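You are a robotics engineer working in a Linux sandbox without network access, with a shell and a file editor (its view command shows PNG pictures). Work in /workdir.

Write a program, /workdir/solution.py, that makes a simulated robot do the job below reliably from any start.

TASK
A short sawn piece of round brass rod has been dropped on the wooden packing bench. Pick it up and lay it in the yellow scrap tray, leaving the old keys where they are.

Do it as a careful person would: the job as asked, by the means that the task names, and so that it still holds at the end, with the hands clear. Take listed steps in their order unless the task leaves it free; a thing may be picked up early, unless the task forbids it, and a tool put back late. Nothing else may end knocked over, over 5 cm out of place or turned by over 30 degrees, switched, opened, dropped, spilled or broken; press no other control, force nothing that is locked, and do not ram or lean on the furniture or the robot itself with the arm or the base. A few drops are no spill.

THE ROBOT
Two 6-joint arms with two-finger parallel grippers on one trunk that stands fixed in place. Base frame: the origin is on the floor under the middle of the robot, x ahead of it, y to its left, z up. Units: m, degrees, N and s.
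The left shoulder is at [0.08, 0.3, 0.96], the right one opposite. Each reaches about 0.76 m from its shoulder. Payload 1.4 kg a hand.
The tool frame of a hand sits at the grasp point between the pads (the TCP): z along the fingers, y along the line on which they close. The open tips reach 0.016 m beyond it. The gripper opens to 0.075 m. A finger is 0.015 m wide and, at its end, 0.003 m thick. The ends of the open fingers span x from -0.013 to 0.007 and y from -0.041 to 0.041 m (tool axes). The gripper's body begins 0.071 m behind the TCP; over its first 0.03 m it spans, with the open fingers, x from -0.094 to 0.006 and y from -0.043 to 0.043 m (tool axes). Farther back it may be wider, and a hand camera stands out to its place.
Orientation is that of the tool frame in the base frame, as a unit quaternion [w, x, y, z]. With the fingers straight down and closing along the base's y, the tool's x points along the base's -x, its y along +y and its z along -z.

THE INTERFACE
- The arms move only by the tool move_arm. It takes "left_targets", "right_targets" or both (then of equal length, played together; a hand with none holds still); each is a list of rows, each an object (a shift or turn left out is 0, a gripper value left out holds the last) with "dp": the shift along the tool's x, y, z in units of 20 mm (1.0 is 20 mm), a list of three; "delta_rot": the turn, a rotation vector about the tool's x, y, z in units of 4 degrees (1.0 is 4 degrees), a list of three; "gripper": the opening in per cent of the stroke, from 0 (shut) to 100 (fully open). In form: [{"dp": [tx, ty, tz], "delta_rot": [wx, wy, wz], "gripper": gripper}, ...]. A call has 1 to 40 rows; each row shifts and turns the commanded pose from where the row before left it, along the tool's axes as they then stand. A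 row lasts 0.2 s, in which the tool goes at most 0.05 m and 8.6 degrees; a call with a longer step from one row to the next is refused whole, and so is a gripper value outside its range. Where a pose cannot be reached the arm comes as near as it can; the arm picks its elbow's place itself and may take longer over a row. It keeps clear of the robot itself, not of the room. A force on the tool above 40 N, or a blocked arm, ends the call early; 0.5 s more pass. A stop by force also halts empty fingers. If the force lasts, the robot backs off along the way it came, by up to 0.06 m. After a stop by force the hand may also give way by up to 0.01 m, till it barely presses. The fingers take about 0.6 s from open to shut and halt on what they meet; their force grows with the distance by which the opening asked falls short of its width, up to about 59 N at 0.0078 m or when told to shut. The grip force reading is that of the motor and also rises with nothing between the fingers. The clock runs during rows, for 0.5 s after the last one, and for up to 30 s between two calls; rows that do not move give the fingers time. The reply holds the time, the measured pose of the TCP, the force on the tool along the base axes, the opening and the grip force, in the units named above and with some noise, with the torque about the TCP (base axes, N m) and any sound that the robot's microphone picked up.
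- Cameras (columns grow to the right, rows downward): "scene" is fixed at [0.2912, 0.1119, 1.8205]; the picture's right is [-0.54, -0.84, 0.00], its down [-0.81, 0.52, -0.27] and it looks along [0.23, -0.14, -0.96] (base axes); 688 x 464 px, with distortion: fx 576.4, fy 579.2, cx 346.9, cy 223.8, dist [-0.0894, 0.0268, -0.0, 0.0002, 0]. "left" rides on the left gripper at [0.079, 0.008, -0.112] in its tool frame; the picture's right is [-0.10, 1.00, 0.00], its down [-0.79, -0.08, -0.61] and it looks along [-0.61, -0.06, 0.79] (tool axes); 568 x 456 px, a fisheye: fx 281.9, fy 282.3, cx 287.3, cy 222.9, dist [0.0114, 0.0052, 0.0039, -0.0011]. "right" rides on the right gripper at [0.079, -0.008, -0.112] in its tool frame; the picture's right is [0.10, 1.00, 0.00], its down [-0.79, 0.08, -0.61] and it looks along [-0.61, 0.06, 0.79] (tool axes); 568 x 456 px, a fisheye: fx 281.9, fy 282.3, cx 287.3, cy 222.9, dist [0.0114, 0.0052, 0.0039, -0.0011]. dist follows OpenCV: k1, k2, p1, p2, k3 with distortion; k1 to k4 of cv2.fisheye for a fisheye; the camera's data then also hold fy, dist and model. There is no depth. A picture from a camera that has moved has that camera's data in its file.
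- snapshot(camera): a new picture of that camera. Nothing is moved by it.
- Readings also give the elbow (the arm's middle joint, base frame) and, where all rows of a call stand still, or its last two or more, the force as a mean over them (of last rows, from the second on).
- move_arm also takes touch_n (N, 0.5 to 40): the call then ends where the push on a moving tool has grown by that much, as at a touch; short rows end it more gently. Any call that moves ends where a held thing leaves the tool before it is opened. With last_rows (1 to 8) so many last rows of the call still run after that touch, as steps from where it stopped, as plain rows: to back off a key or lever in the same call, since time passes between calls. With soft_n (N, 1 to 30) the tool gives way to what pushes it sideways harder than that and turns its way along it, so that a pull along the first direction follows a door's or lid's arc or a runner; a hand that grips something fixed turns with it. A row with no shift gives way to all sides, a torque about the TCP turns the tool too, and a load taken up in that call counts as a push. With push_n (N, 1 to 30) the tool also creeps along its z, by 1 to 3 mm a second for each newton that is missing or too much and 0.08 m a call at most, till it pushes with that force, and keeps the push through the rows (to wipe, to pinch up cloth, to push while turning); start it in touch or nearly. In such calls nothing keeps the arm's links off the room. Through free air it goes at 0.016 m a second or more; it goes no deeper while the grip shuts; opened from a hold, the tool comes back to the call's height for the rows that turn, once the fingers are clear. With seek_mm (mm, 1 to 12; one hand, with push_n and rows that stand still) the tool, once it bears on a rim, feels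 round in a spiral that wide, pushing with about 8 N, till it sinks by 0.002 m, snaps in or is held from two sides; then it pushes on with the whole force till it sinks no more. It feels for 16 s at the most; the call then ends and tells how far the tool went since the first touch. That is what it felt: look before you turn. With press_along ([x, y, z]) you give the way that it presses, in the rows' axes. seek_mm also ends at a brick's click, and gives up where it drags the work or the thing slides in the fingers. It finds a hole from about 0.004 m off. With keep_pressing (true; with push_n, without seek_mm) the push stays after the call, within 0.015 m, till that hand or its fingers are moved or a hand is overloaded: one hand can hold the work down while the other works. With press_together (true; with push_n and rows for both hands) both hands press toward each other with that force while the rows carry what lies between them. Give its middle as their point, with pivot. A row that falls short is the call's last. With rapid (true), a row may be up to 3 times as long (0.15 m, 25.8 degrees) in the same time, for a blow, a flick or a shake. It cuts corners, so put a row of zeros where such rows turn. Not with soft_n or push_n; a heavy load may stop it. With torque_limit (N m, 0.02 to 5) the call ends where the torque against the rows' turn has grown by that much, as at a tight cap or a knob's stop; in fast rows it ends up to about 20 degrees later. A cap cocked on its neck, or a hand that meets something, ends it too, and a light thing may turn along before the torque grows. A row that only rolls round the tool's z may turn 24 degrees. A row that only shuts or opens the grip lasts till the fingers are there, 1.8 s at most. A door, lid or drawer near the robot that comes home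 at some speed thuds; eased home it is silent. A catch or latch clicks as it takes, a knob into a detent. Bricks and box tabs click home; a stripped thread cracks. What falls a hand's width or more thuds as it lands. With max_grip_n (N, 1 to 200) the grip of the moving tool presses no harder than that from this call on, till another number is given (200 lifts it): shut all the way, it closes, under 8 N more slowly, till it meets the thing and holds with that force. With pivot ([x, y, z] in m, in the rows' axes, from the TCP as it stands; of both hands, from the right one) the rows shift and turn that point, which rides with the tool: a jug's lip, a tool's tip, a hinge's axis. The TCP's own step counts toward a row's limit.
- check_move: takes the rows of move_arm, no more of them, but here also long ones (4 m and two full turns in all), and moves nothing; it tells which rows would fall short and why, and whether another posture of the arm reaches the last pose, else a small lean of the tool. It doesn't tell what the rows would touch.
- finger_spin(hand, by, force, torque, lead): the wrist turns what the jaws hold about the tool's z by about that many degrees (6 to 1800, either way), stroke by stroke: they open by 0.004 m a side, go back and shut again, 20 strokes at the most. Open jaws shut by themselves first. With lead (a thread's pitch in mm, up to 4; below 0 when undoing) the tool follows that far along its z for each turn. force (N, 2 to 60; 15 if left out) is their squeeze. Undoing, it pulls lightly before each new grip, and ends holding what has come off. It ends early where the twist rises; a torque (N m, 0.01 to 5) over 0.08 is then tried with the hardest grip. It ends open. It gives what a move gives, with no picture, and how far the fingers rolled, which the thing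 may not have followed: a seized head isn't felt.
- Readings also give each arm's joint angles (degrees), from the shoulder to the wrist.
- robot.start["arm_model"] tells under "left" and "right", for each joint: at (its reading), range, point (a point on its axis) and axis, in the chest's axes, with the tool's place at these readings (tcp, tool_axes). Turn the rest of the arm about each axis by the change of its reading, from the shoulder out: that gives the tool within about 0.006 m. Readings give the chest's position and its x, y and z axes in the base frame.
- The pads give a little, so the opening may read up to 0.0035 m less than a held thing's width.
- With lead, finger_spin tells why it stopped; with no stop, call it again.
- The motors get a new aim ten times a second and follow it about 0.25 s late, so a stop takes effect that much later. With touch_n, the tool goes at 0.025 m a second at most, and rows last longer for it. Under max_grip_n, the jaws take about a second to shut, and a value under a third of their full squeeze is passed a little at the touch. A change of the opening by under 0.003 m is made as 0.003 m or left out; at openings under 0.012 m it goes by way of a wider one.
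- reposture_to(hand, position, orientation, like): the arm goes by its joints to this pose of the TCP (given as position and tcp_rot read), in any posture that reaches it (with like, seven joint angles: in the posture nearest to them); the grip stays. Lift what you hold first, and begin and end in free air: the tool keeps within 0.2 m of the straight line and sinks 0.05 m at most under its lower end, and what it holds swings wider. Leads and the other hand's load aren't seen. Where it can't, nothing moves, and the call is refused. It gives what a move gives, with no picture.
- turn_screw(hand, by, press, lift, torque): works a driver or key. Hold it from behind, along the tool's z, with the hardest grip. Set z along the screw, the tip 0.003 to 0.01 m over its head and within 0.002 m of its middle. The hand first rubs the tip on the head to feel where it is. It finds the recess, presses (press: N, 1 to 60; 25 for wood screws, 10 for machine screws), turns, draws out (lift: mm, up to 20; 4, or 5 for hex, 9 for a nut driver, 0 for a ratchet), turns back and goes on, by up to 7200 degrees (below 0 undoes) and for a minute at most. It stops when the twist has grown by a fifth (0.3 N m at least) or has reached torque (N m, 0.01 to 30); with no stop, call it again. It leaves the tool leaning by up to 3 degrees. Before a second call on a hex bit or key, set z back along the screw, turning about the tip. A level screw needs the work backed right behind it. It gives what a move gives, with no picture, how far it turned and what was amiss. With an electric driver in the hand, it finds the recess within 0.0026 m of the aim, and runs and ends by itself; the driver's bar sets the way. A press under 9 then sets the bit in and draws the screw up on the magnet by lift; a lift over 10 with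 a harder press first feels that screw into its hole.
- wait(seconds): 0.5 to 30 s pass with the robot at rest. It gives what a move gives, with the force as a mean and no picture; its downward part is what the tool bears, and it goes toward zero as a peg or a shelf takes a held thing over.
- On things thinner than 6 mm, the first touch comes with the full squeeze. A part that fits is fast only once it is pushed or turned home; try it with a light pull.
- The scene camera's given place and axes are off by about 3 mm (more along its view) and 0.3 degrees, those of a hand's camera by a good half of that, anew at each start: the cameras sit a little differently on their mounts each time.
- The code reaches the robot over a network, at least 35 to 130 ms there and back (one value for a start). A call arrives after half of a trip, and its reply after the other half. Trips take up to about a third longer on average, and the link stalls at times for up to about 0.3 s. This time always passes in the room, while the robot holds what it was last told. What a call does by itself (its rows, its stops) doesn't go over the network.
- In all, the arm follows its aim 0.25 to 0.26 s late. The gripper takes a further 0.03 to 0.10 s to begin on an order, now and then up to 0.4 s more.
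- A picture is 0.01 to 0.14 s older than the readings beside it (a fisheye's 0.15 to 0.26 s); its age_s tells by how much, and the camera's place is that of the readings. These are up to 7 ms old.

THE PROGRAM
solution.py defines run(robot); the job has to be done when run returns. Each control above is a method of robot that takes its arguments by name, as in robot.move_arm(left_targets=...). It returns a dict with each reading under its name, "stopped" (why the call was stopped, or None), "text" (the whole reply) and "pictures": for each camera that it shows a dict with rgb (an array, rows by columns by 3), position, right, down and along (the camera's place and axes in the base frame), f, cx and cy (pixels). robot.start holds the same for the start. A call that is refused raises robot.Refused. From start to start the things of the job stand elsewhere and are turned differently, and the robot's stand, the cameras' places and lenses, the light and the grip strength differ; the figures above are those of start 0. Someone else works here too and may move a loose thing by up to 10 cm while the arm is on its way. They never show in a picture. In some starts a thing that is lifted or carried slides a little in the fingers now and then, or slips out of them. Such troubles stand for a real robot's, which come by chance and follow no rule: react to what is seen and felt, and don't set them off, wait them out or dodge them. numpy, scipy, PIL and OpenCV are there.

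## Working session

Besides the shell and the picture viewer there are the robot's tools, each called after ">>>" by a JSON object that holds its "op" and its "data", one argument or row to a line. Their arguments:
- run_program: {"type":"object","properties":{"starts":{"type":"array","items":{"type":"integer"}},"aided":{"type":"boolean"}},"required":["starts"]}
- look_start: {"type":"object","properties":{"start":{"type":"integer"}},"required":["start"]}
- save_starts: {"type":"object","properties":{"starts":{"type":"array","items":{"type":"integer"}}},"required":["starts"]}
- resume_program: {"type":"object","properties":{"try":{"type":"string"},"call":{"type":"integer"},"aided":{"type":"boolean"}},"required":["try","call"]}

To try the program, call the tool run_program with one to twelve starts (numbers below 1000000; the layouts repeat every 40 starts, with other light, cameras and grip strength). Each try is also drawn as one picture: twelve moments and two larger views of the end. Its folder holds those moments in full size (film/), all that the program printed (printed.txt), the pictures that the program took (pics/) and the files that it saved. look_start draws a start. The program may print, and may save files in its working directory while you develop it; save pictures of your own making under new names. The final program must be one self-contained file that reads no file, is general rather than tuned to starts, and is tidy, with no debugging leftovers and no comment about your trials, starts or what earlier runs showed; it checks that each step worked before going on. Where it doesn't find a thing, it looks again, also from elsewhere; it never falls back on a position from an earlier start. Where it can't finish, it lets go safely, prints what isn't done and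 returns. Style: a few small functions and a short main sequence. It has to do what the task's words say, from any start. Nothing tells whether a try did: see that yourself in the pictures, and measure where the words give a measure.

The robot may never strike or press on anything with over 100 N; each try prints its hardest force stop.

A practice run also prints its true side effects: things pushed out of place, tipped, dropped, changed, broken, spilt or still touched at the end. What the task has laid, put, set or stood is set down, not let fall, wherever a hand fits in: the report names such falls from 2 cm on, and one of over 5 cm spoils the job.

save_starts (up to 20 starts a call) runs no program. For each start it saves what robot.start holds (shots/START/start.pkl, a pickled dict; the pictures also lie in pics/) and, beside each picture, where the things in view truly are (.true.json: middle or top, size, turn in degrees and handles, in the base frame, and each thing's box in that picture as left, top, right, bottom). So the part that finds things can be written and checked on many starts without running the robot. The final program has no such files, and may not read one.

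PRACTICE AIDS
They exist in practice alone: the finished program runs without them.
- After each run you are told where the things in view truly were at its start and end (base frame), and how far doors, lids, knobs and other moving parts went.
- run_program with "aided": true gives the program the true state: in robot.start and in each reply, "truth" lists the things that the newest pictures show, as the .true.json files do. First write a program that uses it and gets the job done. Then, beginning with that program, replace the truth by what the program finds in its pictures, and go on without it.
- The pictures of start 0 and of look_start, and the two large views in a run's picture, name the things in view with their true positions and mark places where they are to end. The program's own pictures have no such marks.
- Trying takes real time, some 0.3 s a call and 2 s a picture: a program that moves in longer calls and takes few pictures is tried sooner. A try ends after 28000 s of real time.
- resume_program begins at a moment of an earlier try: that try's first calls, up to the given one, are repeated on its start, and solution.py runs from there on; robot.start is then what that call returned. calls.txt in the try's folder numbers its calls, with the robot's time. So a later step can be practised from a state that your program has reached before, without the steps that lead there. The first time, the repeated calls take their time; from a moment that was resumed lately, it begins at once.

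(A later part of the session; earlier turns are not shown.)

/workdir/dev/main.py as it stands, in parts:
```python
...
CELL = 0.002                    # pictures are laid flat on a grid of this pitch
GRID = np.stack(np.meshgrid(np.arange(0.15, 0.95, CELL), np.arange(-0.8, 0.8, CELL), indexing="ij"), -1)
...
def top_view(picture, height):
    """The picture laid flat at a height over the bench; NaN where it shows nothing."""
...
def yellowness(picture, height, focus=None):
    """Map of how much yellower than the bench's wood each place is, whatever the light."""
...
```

>>> {"op": "run_program", "data": {
  "starts": [2,9,14,10],
  "aided": true
}}

```text
start 2: the program ran to its end; ended at 53 s after 26 calls; force stops 0; side effects: none; picture: runs/009_start2/film.png
truly, at the start (base frame, m): plug follower middle [0.59, 0.301, 0.886], turned -145.0 degrees; brass scrap tray top [0.519, -0.092, 0.883], turned -109.0 degrees; brass scrap tray middle [0.519, -0.092, 0.895], turned -109.0 degrees; shop rag middle [0.652, -0.401, 0.881], its own corners [[0.5, -0.285, 0.881], [0.533, -0.543, 0.881], [0.794, -0.513, 0.881], [0.762, -0.256, 0.883]], 100% lying open; polishing cloth middle [0.6, 0.601, 0.881], its own corners [[0.448, 0.677, 0.881], [0.449, 0.673, 0.883], [0.749, 0.673, 0.883], [0.749, 0.674, 0.881]], 52% lying open; old key middle [0.77, -0.199, 0.881], turned -76.0 degrees; old key middle [0.795, 0.381, 0.881], turned -100.0 degrees; old key middle [0.82, -0.179, 0.881], turned -65.0 degrees
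truly, at the end (base frame, m): plug follower middle [0.541, -0.097, 0.889], turned 55.0 degrees; brass scrap tray top [0.512, -0.087, 0.883], turned -109.0 degrees; brass scrap tray middle [0.512, -0.087, 0.895], turned -109.0 degrees; shop rag middle [0.652, -0.401, 0.881], its own corners [[0.5, -0.285, 0.881], [0.533, -0.543, 0.881], [0.794, -0.513, 0.881], [0.762, -0.256, 0.883]], 100% lying open; polishing cloth middle [0.6, 0.601, 0.881], its own corners [[0.448, 0.677, 0.881], [0.449, 0.673, 0.883], [0.749, 0.673, 0.883], [0.749, 0.674, 0.881]], 52% lying open
109.0
 23.6 l pick_up.move           [0.5806, 0.3032, 0.941] e[-0.  2. -6.] F[ 7. -0.  1.] w0.0113  ROD [0.581, 0.304, 0.933] y-150.0 t3 TRAY [0.519, -0.092] y-109.0
   lay 1.5792335163646858 [   0.5289   -0.0879    0.8993 -128.       20.       30.    ] felt -0.006103723293912067 rod [ 0.5289 -0.0879] Thing(xy=array([ 0.522, -0.094]), heading=72)
 29.8 l lay_down.move          [0.5282, -0.0838, 0.9453] e[-1.  4.  0.] F[-10.   8.  -5.] w0.0113  ROD [0.53, -0.088, 0.94] y56.0 t35 TRAY [0.519, -0.092] y-109.0
      snap 3 scene  ROD [0.53, -0.088, 0.94] y56.0 t35 TRAY [0.519, -0.092] y-109.0
   tray Thing(xy=array([ 0.522, -0.094]), heading=72) 0.19640009105205536
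 33.2 l press_down.move        [0.5283, -0.0843, 0.9118] e[-1.  4. -1.] F[0. 0. 1.] w0.0113  ROD [0.53, -0.089, 0.906] y56.0 t34 TRAY [0.519, -0.092] y-109.0
 34.6 l press_down.move        [0.5327, -0.0882, 0.8971] e[ 4. -0.  9.] F[ 3. -2.  1.] w0.0113  ROD [0.535, -0.093, 0.892] y56.0 t36 TRAY [0.519, -0.092] y-109.0
 35.8 l press_down.move        [0.5396, -0.0943, 0.8964] e[11. -6. 23.] F[ 7. -6.  4.] w0.0113  ROD [0.542, -0.099, 0.892] y55.0 t39 TRAY [0.519, -0.092] y-109.0
 38.6 l lay_down.set_fingers   [0.5424, -0.0968, 0.9011] e[14. -9. 24.] F[-5.  4.  1.] w0.0287  ROD [0.546, -0.102, 0.889] y55.0 t0 TRAY [0.517, -0.091] y-109.0
 40.4 l lay_down.move          [0.5302, -0.0865, 0.9476] e[1. 1. 4.] F[-8.  5. -2.] w0.0287  ROD [0.541, -0.097, 0.889] y55.0 t0 TRAY [0.512, -0.087] y-109.0
 46.5 l park.move              [0.3231, 0.3023, 0.9798] e[ 3.  0. -0.] F[ 7. -0.  2.] w0.0287  ROD [0.541, -0.097, 0.889] y55.0 t0 TRAY [0.512, -0.087] y-109.0
      snap 4 scene  ROD [0.541, -0.097, 0.889] y55.0 t0 TRAY [0.512, -0.087] y-109.0
   survey None Thing(xy=array([ 0.516, -0.09 ]), heading=72)
Looking again: not found.
      snap 5 scene  ROD [0.541, -0.097, 0.889] y55.0 t0 TRAY [0.512, -0.087] y-109.0
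   survey None Thing(xy=array([ 0.514, -0.09 ]), heading=72)
Looking again: not found.
      snap 6 scene  ROD [0.541, -0.097, 0.889] y55.0 t0 TRAY [0.512, -0.087] y-109.0
   survey None Thing(xy=array([ 0.514, -0.09 ]), heading=72)
Looking again: not found.
      snap 7 scene  ROD [0.541, -0.097, 0.889] y55.0 t0 TRAY [0.512, -0.087] y-109.0
   survey None Thing(xy=array([ 0.514, -0.09 ]), heading=72)
Looking again: not found.
      snap 8 scene  ROD [0.541, -0.097, 0.889] y55.0 t0 TRAY [0.512, -0.087] y-109.0
   survey None Thing(xy=array([ 0.514, -0.09 ]), heading=72)
Looking again: not found.
Not done

start 9: the program ran to its end; ended at 82 s after 40 calls; force stops 1, the hardest at 40 N; side effects: none; picture: runs/009_start9/film.png
truly, at the start (base frame, m): plug follower middle [0.67, 0.088, 0.886], turned 70.0 degrees; brass scrap tray top [0.543, -0.031, 0.883], turned -134.0 degrees; shop rag middle [0.652, -0.451, 0.881], its own corners [[0.5, -0.335, 0.881], [0.533, -0.593, 0.881], [0.794, -0.563, 0.881], [0.762, -0.306, 0.883]], 100% lying open; brass scrap tray middle [0.543, -0.031, 0.895], turned -134.0 degrees; polishing cloth middle [0.6, 0.551, 0.881], its own corners [[0.448, 0.627, 0.881], [0.449, 0.623, 0.883], [0.749, 0.623, 0.883], [0.749, 0.624, 0.881]], 52% lying open; old key middle [0.77, 0.29, 0.881], turned -100.0 degrees; old key middle [0.77, -0.249, 0.881], turned -76.0 degrees; old key middle [0.82, 0.31, 0.881], turned -108.0 degrees; old key middle [0.82, -0.229, 0.881], turned -65.0 degrees
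truly, at the end (base frame, m): plug follower middle [0.575, -0.013, 0.889], turned -179.0 degrees; brass scrap tray top [0.544, -0.035, 0.883], turned -134.0 degrees; brass scrap tray middle [0.544, -0.035, 0.895], turned -134.0 degrees; shop rag middle [0.652, -0.451, 0.881], its own corners [[0.5, -0.335, 0.881], [0.533, -0.593, 0.881], [0.794, -0.563, 0.881], [0.762, -0.306, 0.883]], 100% lying open; polishing cloth middle [0.6, 0.551, 0.881], its own corners [[0.448, 0.627, 0.881], [0.449, 0.623, 0.883], [0.749, 0.623, 0.883], [0.749, 0.624, 0.881]], 52% lying open
0.031] y-134.0
 55.2 l press_down.move        [0.7121, 0.1046, 0.9289] e[-1. -3. 23.] F[-4.  1.  5.] w0.0701  ROD [0.717, 0.085, 0.886] y118.0 t0 TRAY [0.543, -0.031] y-134.0
 57.8 l pick_up.set_fingers    [0.7197, 0.1027, 0.92] e[ 7. -5. 32.] F[ 3. -1.  4.] w0.0113  ROD [0.739, 0.09, 0.887] y132.0 t4 TRAY [0.543, -0.031] y-134.0
 60.0 l pick_up.move           [0.6937, 0.111, 0.9531] e[ -4.  -1. -22.] F[-1.  0. -4.] w0.0113  ROD [0.708, 0.099, 0.915] y132.0 t10 TRAY [0.543, -0.031] y-134.0
   lay 7.620518323299064 [ 0.541  -0.0215  0.8979 -2.     45.     15.    ] felt 0.021665433978996784 rod [ 0.5509 -0.0219] Thing(xy=array([ 0.55 , -0.034]), heading=48)
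 62.9 l lay_down.move          [0.5283, -0.0146, 0.9647] e[-3.  0. -7.] F[-5.  5. -4.] w0.0113  ROD [0.556, 0.001, 0.931] y-176.0 t17 TRAY [0.543, -0.031] y-134.0
      snap 9 scene  ROD [0.556, 0.001, 0.931] y-176.0 t17 TRAY [0.543, -0.031] y-134.0
   tray Thing(xy=array([ 0.548, -0.034]), heading=48) 0.13057648253440857
 66.2 l press_down.move        [0.537, -0.0223, 0.9429] e[-4. -1.  3.] F[-6.  5. -1.] w0.0113  ROD [0.565, -0.007, 0.91] y-177.0 t17 TRAY [0.543, -0.031] y-134.0
 67.4 l press_down.move        [0.5411, -0.0217, 0.922] e[ 0. -0.  3.] F[ 10. -12.   3.] w0.0111  ROD [0.569, -0.008, 0.89] y-178.0 t17 TRAY [0.543, -0.031] y-134.0
 68.6 l press_down.move        [0.5446, -0.0236, 0.9205] e[ 4. -2. 22.] F[ 1. -2.  5.] w0.0111  ROD [0.574, -0.009, 0.89] y-178.0 t17 TRAY [0.543, -0.031] y-134.0
 72.2 l lay_down.set_fingers   [0.5445, -0.0231, 0.9183] e[ 4. -2. 18.] F[-1.  2.  2.] w0.0290  ROD [0.575, -0.013, 0.889] y-178.0 t1 TRAY [0.544, -0.035] y-134.0
 74.0 l lay_down.move          [0.5308, -0.0145, 0.9609] e[-1.  1. -9.] F[-6.  6. -3.] w0.0290  ROD [0.575, -0.013, 0.889] y-179.0 t0 TRAY [0.544, -0.035] y-134.0
 78.0 l park.move              [0.3197, 0.2985, 0.9805] e[-0. -3.  1.] F[ 4. -1.  2.] w0.0290  ROD [0.575, -0.013, 0.889] y-179.0 t0 TRAY [0.544, -0.035] y-134.0
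      snap 10 scene  ROD [0.575, -0.013, 0.889] y-179.0 t0 TRAY [0.544, -0.035] y-134.0
   survey None Thing(xy=array([ 0.55 , -0.038]), heading=48)
Looking again: not found.
      snap 11 scene  ROD [0.575, -0.013, 0.889] y-179.0 t0 TRAY [0.544, -0.035] y-134.0
   survey None Thing(xy=array([ 0.55 , -0.038]), heading=48)
Looking again: not found.
      snap 12 scene  ROD [0.575, -0.013, 0.889] y-179.0 t0 TRAY [0.544, -0.035] y-134.0
   survey None Thing(xy=array([ 0.55 , -0.038]), heading=48)
Looking again: not found.
Not done

start 14: the program ran to its end; ended at 54 s after 27 calls; force stops 0; side effects: none; picture: runs/009_start14/film.png
truly, at the start (base frame, m): plug follower middle [0.614, 0.21, 0.886], turned -151.0 degrees; brass scrap tray top [0.648, -0.063, 0.883], turned 87.0 degrees; shop rag middle [0.652, -0.401, 0.881], its own corners [[0.5, -0.285, 0.881], [0.533, -0.543, 0.881], [0.794, -0.513, 0.881], [0.762, -0.256, 0.883]], 100% lying open; brass scrap tray middle [0.648, -0.063, 0.895], turned 87.0 degrees; polishing cloth middle [0.6, 0.601, 0.881], its own corners [[0.448, 0.677, 0.881], [0.449, 0.673, 0.883], [0.749, 0.673, 0.883], [0.749, 0.674, 0.881]], 52% lying open; old key middle [0.77, -0.199, 0.881], turned -76.0 degrees; old key middle [0.82, -0.179, 0.881], turned -65.0 degrees
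truly, at the end (base frame, m): plug follower middle [0.672, -0.057, 0.889], turned 91.0 degrees; brass scrap tray top [0.639, -0.057, 0.883], turned 89.0 degrees; shop rag middle [0.652, -0.401, 0.881], its own corners [[0.5, -0.285, 0.881], [0.533, -0.543, 0.881], [0.794, -0.513, 0.881], [0.762, -0.256, 0.883]], 100% lying open; brass scrap tray middle [0.639, -0.057, 0.895], turned 89.0 degrees; polishing cloth middle [0.6, 0.601, 0.881], its own corners [[0.448, 0.677, 0.881], [0.449, 0.673, 0.883], [0.749, 0.673, 0.883], [0.749, 0.674, 0.881]], 52% lying open
-156.0 t4 TRAY [0.648, -0.063] y87.0
   lay 8.61425360290186 [  0.6585  -0.0484   0.8981 -93.      35.      45.    ] felt -0.010221467763081193 rod [ 0.6585 -0.0484] Thing(xy=array([ 0.65, -0.06]), heading=87)
 30.1 l lay_down.move          [0.6566, -0.0441, 0.9373] e[-2.  4. -3.] F[-6.  4. -1.] w0.0113  ROD [0.652, -0.057, 0.946] y90.0 t50 TRAY [0.648, -0.063] y87.0
      snap 3 scene  ROD [0.652, -0.057, 0.946] y90.0 t50 TRAY [0.648, -0.063] y87.0
   tray Thing(xy=array([ 0.65, -0.06]), heading=87) 0.3031200170516968
 33.5 l press_down.move        [0.658, -0.0453, 0.917] e[-1.  3.  9.] F[-2.  1.  1.] w0.0113  ROD [0.654, -0.058, 0.927] y90.0 t51 TRAY [0.648, -0.063] y87.0
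 34.7 l press_down.move        [0.6576, -0.0451, 0.8936] e[-1.  3.  1.] F[-6.  3.  0.] w0.0113  ROD [0.654, -0.058, 0.904] y90.0 t50 TRAY [0.648, -0.063] y87.0
 36.1 l press_down.move        [0.6638, -0.0483, 0.888] e[ 5.  0. 18.] F[-2.  2.  2.] w0.0113  ROD [0.66, -0.062, 0.9] y90.0 t53 TRAY [0.648, -0.063] y87.0
 36.9 l press_down.move        [0.6654, -0.0496, 0.8871] e[ 7. -1. 23.] F[ 1. -1.  3.] w0.0113  ROD [0.662, -0.063, 0.899] y90.0 t53 TRAY [0.648, -0.063] y87.0
 40.1 l lay_down.set_fingers   [0.6708, -0.0509, 0.8953] e[12. -2. 25.] F[1. 0. 2.] w0.0285  ROD [0.68, -0.064, 0.889] y89.0 t90 TRAY [0.647, -0.063] y88.0
 42.0 l lay_down.move          [0.6587, -0.0442, 0.9091] e[  0.   4. -29.] F[10. -5. -2.] w0.0285  ROD [0.672, -0.057, 0.889] y91.0 t90 TRAY [0.639, -0.057] y89.0
 48.0 l park.move              [0.3229, 0.3018, 0.978] e[ 3. -1. -2.] F[ 4. -1.  3.] w0.0285  ROD [0.672, -0.057, 0.889] y91.0 t90 TRAY [0.639, -0.057] y89.0
      snap 4 scene  ROD [0.672, -0.057, 0.889] y91.0 t90 TRAY [0.639, -0.057] y89.0
   survey None Thing(xy=array([ 0.64 , -0.054]), heading=90)
Looking again: not found.
      snap 5 scene  ROD [0.672, -0.057, 0.889] y91.0 t90 TRAY [0.639, -0.057] y89.0
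   survey None Thing(xy=array([ 0.64 , -0.054]), heading=90)
Looking again: not found.
      snap 6 scene  ROD [0.672, -0.057, 0.889] y91.0 t90 TRAY [0.639, -0.057] y89.0
   survey None Thing(xy=array([ 0.64 , -0.054]), heading=90)
Looking again: not found.
      snap 7 scene  ROD [0.672, -0.057, 0.889] y91.0 t90 TRAY [0.639, -0.057] y89.0
   survey None Thing(xy=array([ 0.64 , -0.054]), heading=90)
Looking again: not found.
      snap 8 scene  ROD [0.672, -0.057, 0.889] y91.0 t90 TRAY [0.639, -0.057] y89.0
   survey None Thing(xy=array([ 0.64 , -0.054]), heading=90)
Looking again: not found.
Not done

start 10: the program ran to its end; ended at 97 s after 49 calls; force stops 0; side effects: none; picture: runs/009_start10/film.png
truly, at the start (base frame, m): plug follower middle [0.586, 0.167, 0.886], turned -170.0 degrees; brass scrap tray top [0.554, -0.116, 0.883], turned -144.0 degrees; brass scrap tray middle [0.554, -0.116, 0.895], turned -144.0 degrees; polishing cloth middle [0.6, 0.501, 0.881], its own corners [[0.448, 0.577, 0.881], [0.449, 0.573, 0.883], [0.749, 0.573, 0.883], [0.749, 0.574, 0.881]], 52% lying open; shop rag middle [0.652, -0.501, 0.881], its own corners [[0.5, -0.385, 0.881], [0.533, -0.643, 0.881], [0.794, -0.613, 0.881], [0.762, -0.356, 0.883]], 100% lying open; old key middle [0.77, -0.299, 0.881], turned -76.0 degrees; old key middle [0.77, 0.366, 0.881], turned -100.0 degrees; old key middle [0.82, -0.279, 0.881], turned -65.0 degrees; old key middle [0.82, 0.386, 0.881], turned -108.0 degrees
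truly, at the end (base frame, m): plug follower middle [0.568, -0.116, 0.889], turned -147.0 degrees; brass scrap tray top [0.546, -0.123, 0.883], turned -139.0 degrees; brass scrap tray middle [0.546, -0.123, 0.895], turned -139.0 degrees; polishing cloth middle [0.6, 0.501, 0.881], its own corners [[0.448, 0.577, 0.881], [0.449, 0.573, 0.883], [0.749, 0.573, 0.883], [0.749, 0.574, 0.881]], 52% lying open; shop rag middle [0.652, -0.501, 0.881], its own corners [[0.5, -0.385, 0.881], [0.533, -0.643, 0.881], [0.794, -0.613, 0.881], [0.762, -0.356, 0.883]], 100% lying open
144.0
 74.5 r press_down.move        [0.6047, 0.0102, 0.9355] e[ 0. -1.  8.] F[-2.  0.  2.] w0.0703  ROD [0.606, 0.011, 0.886] y-150.0 t1 TRAY [0.554, -0.116] y-144.0
 75.7 r press_down.move        [0.6044, 0.0095, 0.9179] e[-0. -2.  6.] F[8. 5. 6.] w0.0699  ROD [0.606, 0.011, 0.886] y-150.0 t1 TRAY [0.554, -0.116] y-144.0
 76.9 r press_down.move        [0.6035, 0.0089, 0.9167] e[-1. -3. 23.] F[4. 3. 9.] w0.0699  ROD [0.606, 0.011, 0.886] y-150.0 t1 TRAY [0.554, -0.116] y-144.0
 79.6 r pick_up.set_fingers    [0.6106, 0.0158, 0.9117] e[ 6.  4. 27.] F[-3. -1.  6.] w0.0114  ROD [0.617, 0.008, 0.887] y-139.0 t5 TRAY [0.554, -0.116] y-144.0
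 81.6 r pick_up.move           [0.5912, 0.0034, 0.9471] e[ -1.  -1. -20.] F[-2. -1. -4.] w0.0110  ROD [0.594, -0.006, 0.919] y-138.0 t9 TRAY [0.546, -0.123] y-139.0
   lay 0.1051916789147429 [ 0.5567 -0.1193  0.8968 36.     40.      0.    ] felt 0.013314768258423038 rod [ 0.5567 -0.1193] Thing(xy=array([ 0.564, -0.114]), heading=36)
 83.7 r lay_down.move          [0.5543, -0.1204, 0.9527] e[-2. -1. -9.] F[5. 1. 0.] w0.0110  ROD [0.556, -0.124, 0.926] y-147.0 t23 TRAY [0.546, -0.123] y-139.0
      snap 10 scene  ROD [0.556, -0.124, 0.926] y-147.0 t23 TRAY [0.546, -0.123] y-139.0
   tray Thing(xy=array([ 0.554, -0.12 ]), heading=39) 0.504860614640934
 87.3 r press_down.move        [0.5544, -0.1209, 0.9243] e[-2. -2. -6.] F[4. 1. 1.] w0.0110  ROD [0.556, -0.124, 0.898] y-147.0 t23 TRAY [0.546, -0.123] y-139.0
 88.9 r press_down.move        [0.5634, -0.1173, 0.9155] e[ 7.  2. 15.] F[ 3. -0.  4.] w0.0110  ROD [0.567, -0.12, 0.89] y-146.0 t24 TRAY [0.546, -0.123] y-139.0
 90.0 r press_down.move        [0.5682, -0.116, 0.9153] e[12.  3. 24.] F[2. 0. 6.] w0.0114  ROD [0.572, -0.118, 0.891] y-146.0 t24 TRAY [0.546, -0.123] y-139.0
 91.8 r lay_down.set_fingers   [0.5677, -0.1158, 0.916] e[11.  4. 25.] F[-1. -1. -0.] w0.0144  ROD [0.572, -0.117, 0.889] y-147.0 t0 TRAY [0.546, -0.123] y-139.0
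 93.6 r lay_down.move          [0.5511, -0.1208, 0.9505] e[ -6.  -1. -10.] F[ 1.  1. -2.] w0.0144  ROD [0.568, -0.116, 0.889] y-147.0 t0 TRAY [0.546, -0.123] y-139.0
 96.9 r park.move              [0.3156, -0.3004, 0.9613] e[ -4.  -0. -19.] F[4. 1. 0.] w0.0144  ROD [0.568, -0.116, 0.889] y-147.0 t0 TRAY [0.546, -0.123] y-139.0
      snap 11 scene  ROD [0.568, -0.116, 0.889] y-147.0 t0 TRAY [0.546, -0.123] y-139.0
   survey Thing(xy=array([ 0.5677, -0.1173]), heading=30) Thing(xy=array([ 0.554, -0.122]), heading=42)
The rod lies in the yellow tray.
```

```bash
cd /workdir && for s in 9 10; do echo == $s; cut -c1-190 runs/009_start$s/printed.txt | sed 's/TRAY.*//' | head -64; done; head -22 runs/009_start2/printed.txt | cut -c1-200
```

```text
== 9
  2.2 l park.move              [0.3216, 0.3002, 0.9794] e[ 2. -1. -1.] F[ 7. -0.  2.] w0.0750  ROD [0.67, 0.088, 0.886] y70.0 t0 
  4.3 r park.move              [0.3201, -0.3003, 0.9793] e[ 0.  0. -1.] F[ 6. -1.  2.] w0.0750  ROD [0.67, 0.088, 0.886] y70.0 t0 
      snap 0 scene  ROD [0.67, 0.088, 0.886] y70.0 t0 
   survey Thing(xy=array([0.6744, 0.0881]), heading=70) Thing(xy=array([ 0.55 , -0.034]), heading=48)
   grip left Grip(cost=np.float64(6.767451467679563), hand=<<run_path>.Hand object at 0x7f50277d5400>, pose=array([  0.6772,   0.0994,   0.8991, -79.0288,  35.    ,  30.    ]), offset=0, ope
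 12.2 l approach.move          [0.6603, 0.1038, 0.9666] e[-4.  0.  0.] F[-11.   3.  -3.] w0.0699  ROD [0.67, 0.088, 0.886] y70.0 t0 
      snap 1 scene  ROD [0.67, 0.088, 0.886] y70.0 t0 
      snap 2 left  ROD [0.67, 0.088, 0.886] y70.0 t0 
   sideways [0.0067 0.0026 0.     0.     0.     0.    ] [  0.6772   0.0994   0.9166 -79.0288  35.      30.    ]
 15.3 l pick_up.move           [0.665, 0.106, 0.9671] e[-3. -1.  6.] F[-6.  1. -3.] w0.0699  ROD [0.67, 0.088, 0.886] y70.0 t0 
 16.5 l press_down.move        [0.6751, 0.102, 0.9482] e[-1. -2. 12.] F[ 6. -2.  3.] w0.0699  ROD [0.67, 0.088, 0.886] y70.0 t0 
 17.5 l press_down.move        [0.6793, 0.1022, 0.9342] e[-1. -1. 10.] F[-10.   2.   0.] w0.0699  ROD [0.67, 0.088, 0.886] y70.0 t0 
 18.7 l press_down.move        [0.6823, 0.1012, 0.9276] e[-2. -1. 17.] F[ 1. -0.  4.] w0.0699  ROD [0.67, 0.088, 0.886] y70.0 t0 
 19.5 l press_down.move        [0.6822, 0.1007, 0.9273] e[-2. -1. 24.] F[ 6. -1.  7.] w0.0701  ROD [0.67, 0.088, 0.886] y70.0 t0 
 21.6 l pick_up.set_fingers    [0.6964, 0.0963, 0.9219] e[12. -6. 36.] F[-5.  2. -0.] w0.0015 stopped in row 8 (left hand): the force on the tool passed its limit at 40 N (the readings are f
      TEXT t: 21.6 / left_position: [0.6964, 0.0963, 0.9219] / left_tcp_rot: [0.42, 0.643, 0.64, 0.02] / left_wrist_force: [-4.6, 1.7, -0.5] / left_wrist_torque: [-0.06, -0.07, -0.03] / left
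Looking again: the left arm was stopped: stopped in row 8 (left hand): the force on the tool passed its limit at 40 N (the readings are from after the stop); the commanded pose is now the me
 27.1 l park.move              [0.3202, 0.2995, 0.9816] e[ 0. -2.  2.] F[ 2. -0. -0.] w0.0000  ROD [0.717, 0.085, 0.886] y118.0 t0 
      snap 3 scene  ROD [0.717, 0.085, 0.886] y118.0 t0 
   survey Thing(xy=array([0.7212, 0.0837]), heading=115) Thing(xy=array([ 0.55 , -0.034]), heading=48)
   grip left Grip(cost=np.float64(10.289532114309722), hand=<<run_path>.Hand object at 0x7f50277d5400>, pose=array([  0.7128,   0.1074,   0.8983, -53.1144,  45.    ,  30.    ]), offset=0.01,
 34.6 l approach.move          [0.694, 0.1103, 0.9632] e[-6. -1. -3.] F[-12.   3.  -3.] w0.0701  ROD [0.717, 0.085, 0.886] y118.0 t0 
      snap 4 scene  ROD [0.717, 0.085, 0.886] y118.0 t0 
      snap 5 left  ROD [0.717, 0.085, 0.886] y118.0 t0 
   sideways None [  0.7128   0.1074   0.9158 -53.1144  45.      30.    ]
Looking again: the rod is no longer where it was.
 41.4 l park.move              [0.3217, 0.299, 0.9823] e[ 2. -2.  2.] F[ 4. -0.  1.] w0.0701  ROD [0.717, 0.085, 0.886] y118.0 t0 
      snap 6 scene  ROD [0.717, 0.085, 0.886] y118.0 t0 
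   survey Thing(xy=array([0.7212, 0.0837]), heading=115) Thing(xy=array([ 0.55 , -0.034]), heading=48)
   grip left Grip(cost=np.float64(10.289532114309722), hand=<<run_path>.Hand object at 0x7f50277d5400>, pose=array([  0.7128,   0.1074,   0.8983, -53.1144,  45.    ,  30.    ]), offset=0.01,
 48.3 l approach.move          [0.6946, 0.1097, 0.9662] e[-6. -1.  0.] F[-10.   3.  -2.] w0.0701  ROD [0.717, 0.085, 0.886] y118.0 t0 
      snap 7 scene  ROD [0.717, 0.085, 0.886] y118.0 t0 
      snap 8 left  ROD [0.717, 0.085, 0.886] y118.0 t0 
   sideways None [  0.7128   0.1074   0.9158 -53.1144  45.      30.    ]
 51.2 l pick_up.move           [0.6996, 0.1081, 0.9697] e[-2. -2.  9.] F[ 1. -2.  2.] w0.0701  ROD [0.717, 0.085, 0.886] y118.0 t0 
 52.4 l press_down.move        [0.7073, 0.1063, 0.947] e[-2. -2. 11.] F[ 3. -1.  3.] w0.0701  ROD [0.717, 0.085, 0.886] y118.0 t0 
 53.4 l press_down.move        [0.7105, 0.1055, 0.9331] e[-2. -2. 10.] F[-5.  0.  1.] w0.0701  ROD [0.717, 0.085, 0.886] y118.0 t0 
 54.4 l press_down.move        [0.7118, 0.105, 0.9298] e[-1. -2. 21.] F[ 8. -3.  7.] w0.0701  ROD [0.717, 0.085, 0.886] y118.0 t0 
 55.2 l press_down.move        [0.7121, 0.1046, 0.9289] e[-1. -3. 23.] F[-4.  1.  5.] w0.0701  ROD [0.717, 0.085, 0.886] y118.0 t0 
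 57.8 l pick_up.set_fingers    [0.7197, 0.1027, 0.92] e[ 7. -5. 32.] F[ 3. -1.  4.] w0.0113  ROD [0.739, 0.09, 0.887] y132.0 t4 
 60.0 l pick_up.move           [0.6937, 0.111, 0.9531] e[ -4.  -1. -22.] F[-1.  0. -4.] w0.0113  ROD [0.708, 0.099, 0.915] y132.0 t10 
   lay 7.620518323299064 [ 0.541  -0.0215  0.8979 -2.     45.     15.    ] felt 0.021665433978996784 rod [ 0.5509 -0.0219] Thing(xy=array([ 0.55 , -0.034]), heading=48)
 62.9 l lay_down.move          [0.5283, -0.0146, 0.9647] e[-3.  0. -7.] F[-5.  5. -4.] w0.0113  ROD [0.556, 0.001, 0.931] y-176.0 t17 
      snap 9 scene  ROD [0.556, 0.001, 0.931] y-176.0 t17 
   tray Thing(xy=array([ 0.548, -0.034]), heading=48) 0.13057648253440857
 66.2 l press_down.move        [0.537, -0.0223, 0.9429] e[-4. -1.  3.] F[-6.  5. -1.] w0.0113  ROD [0.565, -0.007, 0.91] y-177.0 t17 
 67.4 l press_down.move        [0.5411, -0.0217, 0.922] e[ 0. -0.  3.] F[ 10. -12.   3.] w0.0111  ROD [0.569, -0.008, 0.89] y-178.0 t17 
 68.6 l press_down.move        [0.5446, -0.0236, 0.9205] e[ 4. -2. 22.] F[ 1. -2.  5.] w0.0111  ROD [0.574, -0.009, 0.89] y-178.0 t17 
 72.2 l lay_down.set_fingers   [0.5445, -0.0231, 0.9183] e[ 4. -2. 18.] F[-1.  2.  2.] w0.0290  ROD [0.575, -0.013, 0.889] y-178.0 t1 
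 74.0 l lay_down.move          [0.5308, -0.0145, 0.9609] e[-1.  1. -9.] F[-6.  6. -3.] w0.0290  ROD [0.575, -0.013, 0.889] y-179.0 t0 
 78.0 l park.move              [0.3197, 0.2985, 0.9805] e[-0. -3.  1.] F[ 4. -1.  2.] w0.0290  ROD [0.575, -0.013, 0.889] y-179.0 t0 
      snap 10 scene  ROD [0.575, -0.013, 0.889] y-179.0 t0 
   survey None Thing(xy=array([ 0.55 , -0.038]), heading=48)
Looking again: not found.
      snap 11 scene  ROD [0.575, -0.013, 0.889] y-179.0 t0 
   survey None Thing(xy=array([ 0.55 , -0.038]), heading=48)
Looking again: not found.
      snap 12 scene  ROD [0.575, -0.013, 0.889] y-179.0 t0 
   survey None Thing(xy=array([ 0.55 , -0.038]), heading=48)
Looking again: not found.
Not done
== 10
  2.2 l park.move              [0.3216, 0.303, 0.9797] e[ 2.  1. -0.] F[ 3. -1.  1.] w0.0749  ROD [0.586, 0.167, 0.886] y-170.0 t0 
  4.5 r park.move              [0.3202, -0.3, 0.9777] e[ 0.  0. -2.] F[6. 1. 2.] w0.0749  ROD [0.586, 0.167, 0.886] y-170.0 t0 
      snap 0 scene  ROD [0.586, 0.167, 0.886] y-170.0 t0 
   survey Thing(xy=array([0.5935, 0.1738]), heading=10) Thing(xy=array([ 0.564, -0.114]), heading=36)
   grip left Grip(cost=np.float64(0.004549090267780546), hand=<<run_path>.Hand object at 0x7f8308e01400>, pose=array([ 0.5871,  0.1724,  0.8974, 11.6862, 30.    ,  0.    ]), offset=0, openin
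 11.1 l approach.move          [0.5842, 0.1738, 0.9443] e[-3.  1. -3.] F[-1.  1. -1.] w0.0699  ROD [0.586, 0.167, 0.886] y-170.0 t0 
      snap 1 scene  ROD [0.586, 0.167, 0.886] y-170.0 t0 
      snap 2 left  ROD [0.586, 0.167, 0.886] y-170.0 t0 
   sideways [-0.0001  0.0005  0.      0.      0.      0.    ] [ 0.5871  0.1724  0.8974 11.6862 30.      0.    ]
 14.2 l pick_up.move           [0.5871, 0.1735, 0.9452] e[0. 1. 3.] F[-2.  0.  0.] w0.0699  ROD [0.586, 0.167, 0.886] y-170.0 t0 
 15.4 l press_down.move        [0.5859, 0.1737, 0.914] e[-1.  1. -3.] F[ 5. -1.  1.] w0.0699  ROD [0.586, 0.167, 0.886] y-170.0 t0 
 16.8 l press_down.move        [0.5881, 0.1725, 0.8964] e[ 1. -0.  6.] F[ 6. -1.  4.] w0.0699  ROD [0.586, 0.167, 0.886] y-170.0 t0 
 18.0 l press_down.move        [0.588, 0.1727, 0.8953] e[ 1. -0. 23.] F[-3.  1.  8.] w0.0699  ROD [0.586, 0.167, 0.886] y-170.0 t0 
 21.7 l pick_up.set_fingers    [0.5907, 0.1775, 0.8934] e[ 4.  5. 21.] F[-5.  2.  4.] w0.0110  ROD [0.585, 0.177, 0.887] y-167.0 t1 
 23.8 l pick_up.move           [0.5853, 0.1755, 0.9487] e[-2.  3.  0.] F[ 2. -1.  0.] w0.0110  ROD [0.579, 0.174, 0.941] y-168.0 t3 
   lay 6.273734280422944 [  0.5216   0.0185   0.899   34.249   30.     -15.    ] felt -0.003956406460551065 rod [0.5216 0.0185] Thing(xy=array([ 0.564, -0.114]), heading=36)
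 26.2 l lay_down.move          [0.5198, 0.0189, 0.9392] e[-2.  0. -8.] F[ 9. -6.  1.] w0.0110  ROD [0.514, 0.01, 0.932] y-147.0 t17 
      snap 3 scene  ROD [0.514, 0.01, 0.932] y-147.0 t17 
   tray Thing(xy=array([ 0.564, -0.114]), heading=36) 0.8675028681755066
 29.7 l press_down.move        [0.5188, 0.0195, 0.9097] e[-3.  1. -5.] F[ 5. -3.  1.] w0.0110  ROD [0.513, 0.011, 0.903] y-146.0 t17 
 31.3 l press_down.move        [0.5249, 0.0157, 0.8949] e[ 3. -3.  9.] F[ 2. -3.  2.] w0.0110  ROD [0.519, 0.007, 0.889] y-146.0 t19 
 32.6 l press_down.move        [0.5306, 0.0123, 0.8942] e[ 9. -6. 23.] F[ 3. -2.  6.] w0.0110  ROD [0.526, 0.003, 0.889] y-146.0 t21 
 35.4 l lay_down.set_fingers   [0.5355, 0.0067, 0.8974] e[ 14. -12.  24.] F[ 0. -1.  4.] w0.0285  ROD [0.529, -0.001, 0.886] y-149.0 t0 
 37.2 l lay_down.move          [0.5208, 0.0169, 0.9406] e[-1. -2. -4.] F[-5.  4. -3.] w0.0289  ROD [0.529, -0.001, 0.886] y-149.0 t0 
 41.1 l park.move              [0.3217, 0.3013, 0.9784] e[ 2. -1. -2.] F[ 2. -0.  0.] w0.0289  ROD [0.529, -0.001, 0.886] y-149.0 t0 
      snap 4 scene  ROD [0.529, -0.001, 0.886] y-149.0 t0 
   survey Thing(xy=array([0.5366, 0.0044]), heading=30) Thing(xy=array([ 0.564, -0.114]), heading=36)
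   grip right Grip(cost=np.float64(0.7410839141566028), hand=<<run_path>.Hand object at 0x7f83094b74d0>, pose=array([ 0.5278,  0.0025,  0.8968, 12.57  , 40.    ,  0.    ]), offset=0, opening
 48.5 r approach.move          [0.5277, 0.001, 0.947] e[-0. -1.  0.] F[6. 4. 2.] w0.0699  ROD [0.574, 0.006, 0.886] y-149.0 t1 
      snap 5 scene  ROD [0.578, 0.007, 0.886] y-149.0 t0 
      snap 6 right  ROD [0.606, 0.011, 0.886] y-150.0 t1 
   sideways [-0.0009  0.0031  0.      0.      0.      0.    ] [ 0.5278  0.0025  0.8968 12.57   40.      0.    ]
 51.5 r pick_up.move           [0.527, 0.0035, 0.9449] e[ 0. -2.  3.] F[1. 0. 1.] w0.0699  ROD [0.606, 0.011, 0.886] y-150.0 t1 
 52.7 r press_down.move        [0.5273, 0.0052, 0.9223] e[ 0. -0.  6.] F[4. 1. 2.] w0.0699  ROD [0.606, 0.011, 0.886] y-150.0 t1 
 54.0 r press_down.move        [0.5284, 0.0064, 0.907] e[2. 1. 9.] F[5. 2. 2.] w0.0699  ROD [0.606, 0.011, 0.886] y-150.0 t1 
 55.2 r press_down.move        [0.5281, 0.0064, 0.9052] e[ 1.  1. 22.] F[2. 2. 8.] w0.0699  ROD [0.606, 0.011, 0.886] y-150.0 t1 
 58.4 r pick_up.set_fingers    [0.5295, 0.0143, 0.9052] e[ 3.  9. 22.] F[-2.  1.  5.] w0.0000  ROD [0.606, 0.011, 0.886] y-150.0 t1 
Looking again: the rod is not in the right hand.
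 62.8 r park.move              [0.3217, -0.2992, 0.9785] e[ 2.  1. -1.] F[ 1.  0. -1.] w0.0000  ROD [0.606, 0.011, 0.886] y-150.0 t1 
      snap 7 scene  ROD [0.606, 0.011, 0.886] y-150.0 t1 
   survey Thing(xy=array([0.6137, 0.0175]), heading=30) Thing(xy=array([ 0.564, -0.114]), heading=36)
   grip right Grip(cost=np.float64(2.8300758005643654), hand=<<run_path>.Hand object at 0x7f83094b74d0>, pose=array([  0.6083,   0.0077,   0.8984,  44.8293,  40.    , -15.    ]), offset=0, o
 70.2 r approach.move          [0.5967, -0.0007, 0.967] e[-2. -3. 10.] F[-10.  -7.  -2.] w0.0703  ROD [0.606, 0.011, 0.886] y-150.0 t1 
      snap 8 scene  ROD [0.606, 0.011, 0.886] y-150.0 t1 
      snap 9 right  ROD [0.606, 0.011, 0.886] y-150.0 t1 
   sideways [-0.0037  0.0038  0.      0.      0.      0.    ] [  0.6083   0.0077   0.9074  44.8293  40.     -15.    ]
 73.2 r pick_up.move           [0.5959, 0.0044, 0.9544] e[-2. -3.  2.] F[-11.  -7.  -2.] w0.0703  ROD [0.606, 0.011, 0.886] y-150.0 t1 
 74.5 r press_down.move        [0.6047, 0.0102, 0.9355] e[ 0. -1.  8.] F[-2.  0.  2.] w0.0703  ROD [0.606, 0.011, 0.886] y-150.0 t1 
 75.7 r press_down.move        [0.6044, 0.0095, 0.9179] e[-0. -2.  6.] F[8. 5. 6.] w0.0699  ROD [0.606, 0.011, 0.886] y-150.0 t1 
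 76.9 r press_down.move        [0.6035, 0.0089, 0.9167] e[-1. -3. 23.] F[4. 3. 9.] w0.0699  ROD [0.606, 0.011, 0.886] y-150.0 t1 
 79.6 r pick_up.set_fingers    [0.6106, 0.0158, 0.9117] e[ 6.  4. 27.] F[-3. -1.  6.] w0.0114  ROD [0.617, 0.008, 0.887] y-139.0 t5 
 81.6 r pick_up.move           [0.5912, 0.0034, 0.9471] e[ -1.  -1. -20.] F[-2. -1. -4.] w0.0110  ROD [0.594, -0.006, 0.919] y-138.0 t9 
   lay 0.1051916789147429 [ 0.5567 -0.1193  0.8968 36.     40.      0.    ] felt 0.013314768258423038 rod [ 0.5567 -0.1193] Thing(xy=array([ 0.564, -0.114]), heading=36)
 83.7 r lay_down.move          [0.5543, -0.1204, 0.9527] e[-2. -1. -9.] F[5. 1. 0.] w0.0110  ROD [0.556, -0.124, 0.926] y-147.0 t23 
      snap 10 scene  ROD [0.556, -0.124, 0.926] y-147.0 t23 
   tray Thing(xy=array([ 0.554, -0.12 ]), heading=39) 0.504860614640934
 87.3 r press_down.move        [0.5544, -0.1209, 0.9243] e[-2. -2. -6.] F[4. 1. 1.] w0.0110  ROD [0.556, -0.124, 0.898] y-147.0 t23 
 88.9 r press_down.move        [0.5634, -0.1173, 0.9155] e[ 7.  2. 15.] F[ 3. -0.  4.] w0.0110  ROD [0.567, -0.12, 0.89] y-146.0 t24 
 90.0 r press_down.move        [0.5682, -0.116, 0.9153] e[12.  3. 24.] F[2. 0. 6.] w0.0114  ROD [0.572, -0.118, 0.891] y-146.0 t24 
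 91.8 r lay_down.set_fingers   [0.5677, -0.1158, 0.916] e[11.  4. 25.] F[-1. -1. -0.] w0.0144  ROD [0.572, -0.117, 0.889] y-147.0 t0 
 93.6 r lay_down.move          [0.5511, -0.1208, 0.9505] e[ -6.  -1. -10.] F[ 1.  1. -2.] w0.0144  ROD [0.568, -0.116, 0.889] y-147.0 t0 
 96.9 r park.move              [0.3156, -0.3004, 0.9613] e[ -4.  -0. -19.] F[4. 1. 0.] w0.0144  ROD [0.568, -0.116, 0.889] y-147.0 t0 
      snap 11 scene  ROD [0.568, -0.116, 0.889] y-147.0 t0 
   survey Thing(xy=array([ 0.5677, -0.1173]), heading=30) Thing(xy=array([ 0.554, -0.122]), heading=42)
  2.2 l park.move              [0.3217, 0.3024, 0.9791] e[ 2.  1. -1.] F[6. 0. 2.] w0.0751  ROD [0.59, 0.301, 0.886] y-145.0 t0 TRAY [0.519, -0.092] y-109.0
  4.4 r park.move              [0.3201, -0.3026, 0.9794] e[ 0. -1. -1.] F[ 4. -0.  2.] w0.0751  ROD [0.59, 0.301, 0.886] y-145.0 t0 TRAY [0.519, -0.092] y-109.0
      snap 0 scene  ROD [0.59, 0.301, 0.886] y-145.0 t0 TRAY [0.519, -0.092] y-109.0
   survey Thing(xy=array([0.5911, 0.3009]), heading=35) Thing(xy=array([ 0.522, -0.094]), heading=72)
   grip left Grip(cost=np.float64(0.3447044447982154), hand=<<run_path>.Hand object at 0x7f62dff99400>, pose=array([ 0.5878,  0.2977,  0.8981, 30.0971, 20.    , -5.    ]), offset=0, opening=0.07)
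 10.7 l approach.move          [0.5775, 0.2981, 0.9569] e[-2.  0.  6.] F[-4.  1. -0.] w0.0699  ROD [0.59, 0.301, 0.886] y-145.0 t0 TRAY [0.519, -0.092] y-109.0
      snap 1 scene  ROD [0.59, 0.301, 0.886] y-145.0 t0 TRAY [0.519, -0.092] y-109.0
      snap 2 left  ROD [0.59, 0.301, 0.886] y-145.0 t0 TRAY [0.519, -0.092] y-109.0
   sideways [-0.0013  0.0035  0.      0.      0.      0.    ] [ 0.5878  0.2977  0.9012 30.0971 20.     -5.    ]
 13.9 l pick_up.move           [0.5798, 0.2999, 0.9536] e[-2. -1.  7.] F[-4. -0.  0.] w0.0699  ROD [0.59, 0.301, 0.886] y-145.0 t0 TRAY [0.519, -0.092] y-109.0
 15.2 l press_down.move        [0.5872, 0.299, 0.9279] e[ 1. -2.  7.] F[9. 1. 3.] w0.0699  ROD [0.59, 0.301, 0.886] y-145.0 t0 TRAY [0.519, -0.092] y-109.0
 16.4 l press_down.move        [0.5871, 0.2997, 0.907] e[ 1. -2.  3.] F[4. 0. 2.] w0.0699  ROD [0.59, 0.301, 0.886] y-145.0 t0 TRAY [0.519, -0.092] y-109.0
 17.6 l press_down.move        [0.5868, 0.2995, 0.897] e[ 0. -2. 14.] F[7. 0. 7.] w0.0699  ROD [0.59, 0.301, 0.886] y-145.0 t0 TRAY [0.519, -0.092] y-109.0
 18.6 l press_down.move        [0.5867, 0.2999, 0.8964] e[ 0. -1. 23.] F[ 5. -0. 10.] w0.0699  ROD [0.59, 0.301, 0.886] y-145.0 t0 TRAY [0.519, -0.092] y-109.0
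 21.6 l pick_up.set_fingers    [0.589, 0.303, 0.892] e[ 2.  2. 22.] F[-4. -1.  4.] w0.0113  ROD [0.59, 0.305, 0.886] y-150.0 t2 TRAY [0.519, -0.092] y-109.0
 23.6 l pick_up.move           [0.5806, 0.3032, 0.941] e[-0.  2. -6.] F[ 7. -0.  1.] w0.0113  ROD [0.581, 0.304, 0.933] y-150.0 t3 TRAY [0.519, -0.092] y-109.0
   lay 1.5792335163646858 [   0.5289   -0.0879    0.8993 -128.       20.       30.    ] felt -0.006103723293912067 rod [ 0.5289 -0.0879] Thing(xy=array([ 0.522, -0.094]), heading=72)
 29.8 l lay_down.move          [0.5282, -0.0838, 0.9453] e[-1.  4.  0.] F[-10.   8.  -5.] w0.0113  ROD [0.53, -0.088, 0.94] y56.0 t35 TRAY [0.519, -0.092] y-109.0
      snap 3 scene  ROD [0.53, -0.088, 0.94] y56.0 t35 TRAY [0.519, -0.092] y-109.0
   tray Thing(xy=array([ 0.522, -0.094]), heading=72) 0.19640009105205536
 33.2 l press_down.move        [0.5283, -0.0843, 0.9118] e[-1.  4. -1.] F[0. 0. 1.] w0.0113  ROD [0.53, -0.089, 0.906] y56.0 t34 TRAY [0.519, -0.092] y-109.0
 34.6 l press_down.move        [0.5327, -0.0882, 0.8971] e[ 4. -0.  9.] F[ 3. -2.  1.] w0.0113  ROD [0.535, -0.093, 0.892] y56.0 t36 TRAY [0.519, -0.092] y-109.0
```

View /workdir/runs/009_start9/film.png

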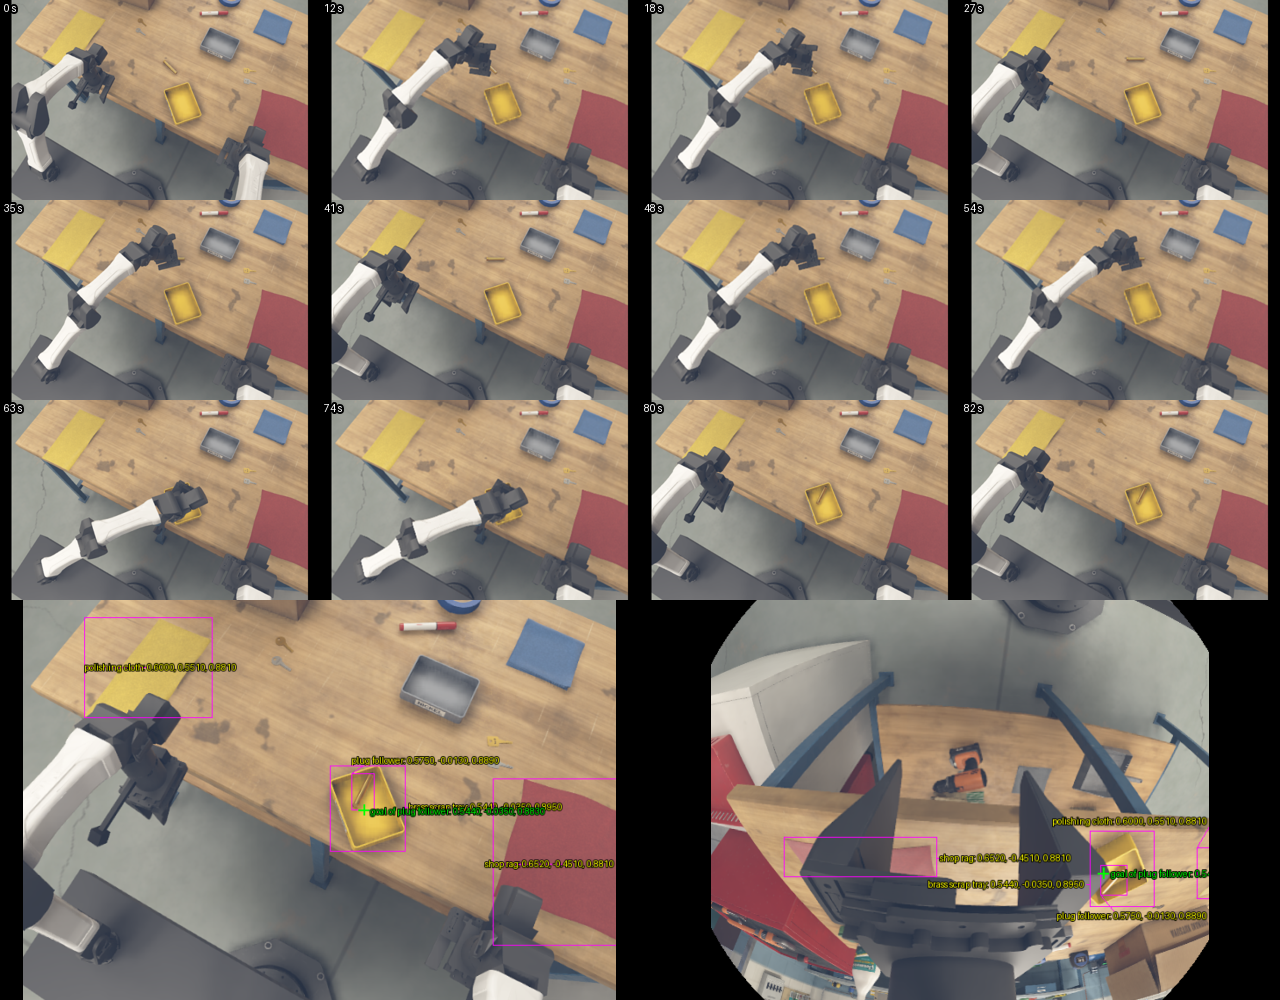

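```bash
cd /workdir && cat > dev/t8.py <<'E'
import pickle,sys
from main import *
o=[]
def crop(im,xy,n=50,f=3):
    i,j=np.round((xy-GRID[0,0])/CELL).astype(int); return cv2.resize(np.nan_to_num(im[i-n:i+n,j-n:j+n])[::-1,::-1],None,fx=f,fy=f,interpolation=cv2.INTER_NEAREST)
for run,k in(('009_start2',4),('009_start9',10),('009_start14',4),('009_start10',11),('009_start9',5),('009_start9',2)):
    t,cn,r,s=pickle.load(open(f'runs/{run}/log.pkl','rb'))[k]; p=r['pictures'][cn]
    xy=np.array([x for x in r['truth'] if x['name']=='plug follower'][0]['centre'][:2])
    Y=yellowness(p,.006,None if cn=='scene' else xy); V=top_view(p,.006); L=np.log(V[...,1]+8)
    o.append(np.vstack([crop(V,xy),crop(np.dstack([60+Y*330]*3),xy),crop(np.dstack([(L-4.2)*200]*3),xy)]))
cv2.imwrite('pics/a.png',np.hstack(o)[...,::-1].clip(0,255).astype(np.uint8))
E
python3 dev/t8.py; ls runs/009_start9/pics
```

```text
000_left.json
000_left.png
000_right.json
000_right.png
000_scene.json
000_scene.png
003_scene.json
003_scene.png
006_scene.json
006_scene.png
007_left.json
007_left.png
017_scene.json
017_scene.png
020_scene.json
020_scene.png
021_left.json
021_left.png
024_scene.json
024_scene.png
027_scene.json
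027_scene.png
028_left.json
028_left.png
039_scene.json
039_scene.png
048_scene.json
048_scene.png
049_scene.json
049_scene.png
050_scene.json
050_scene.png
```

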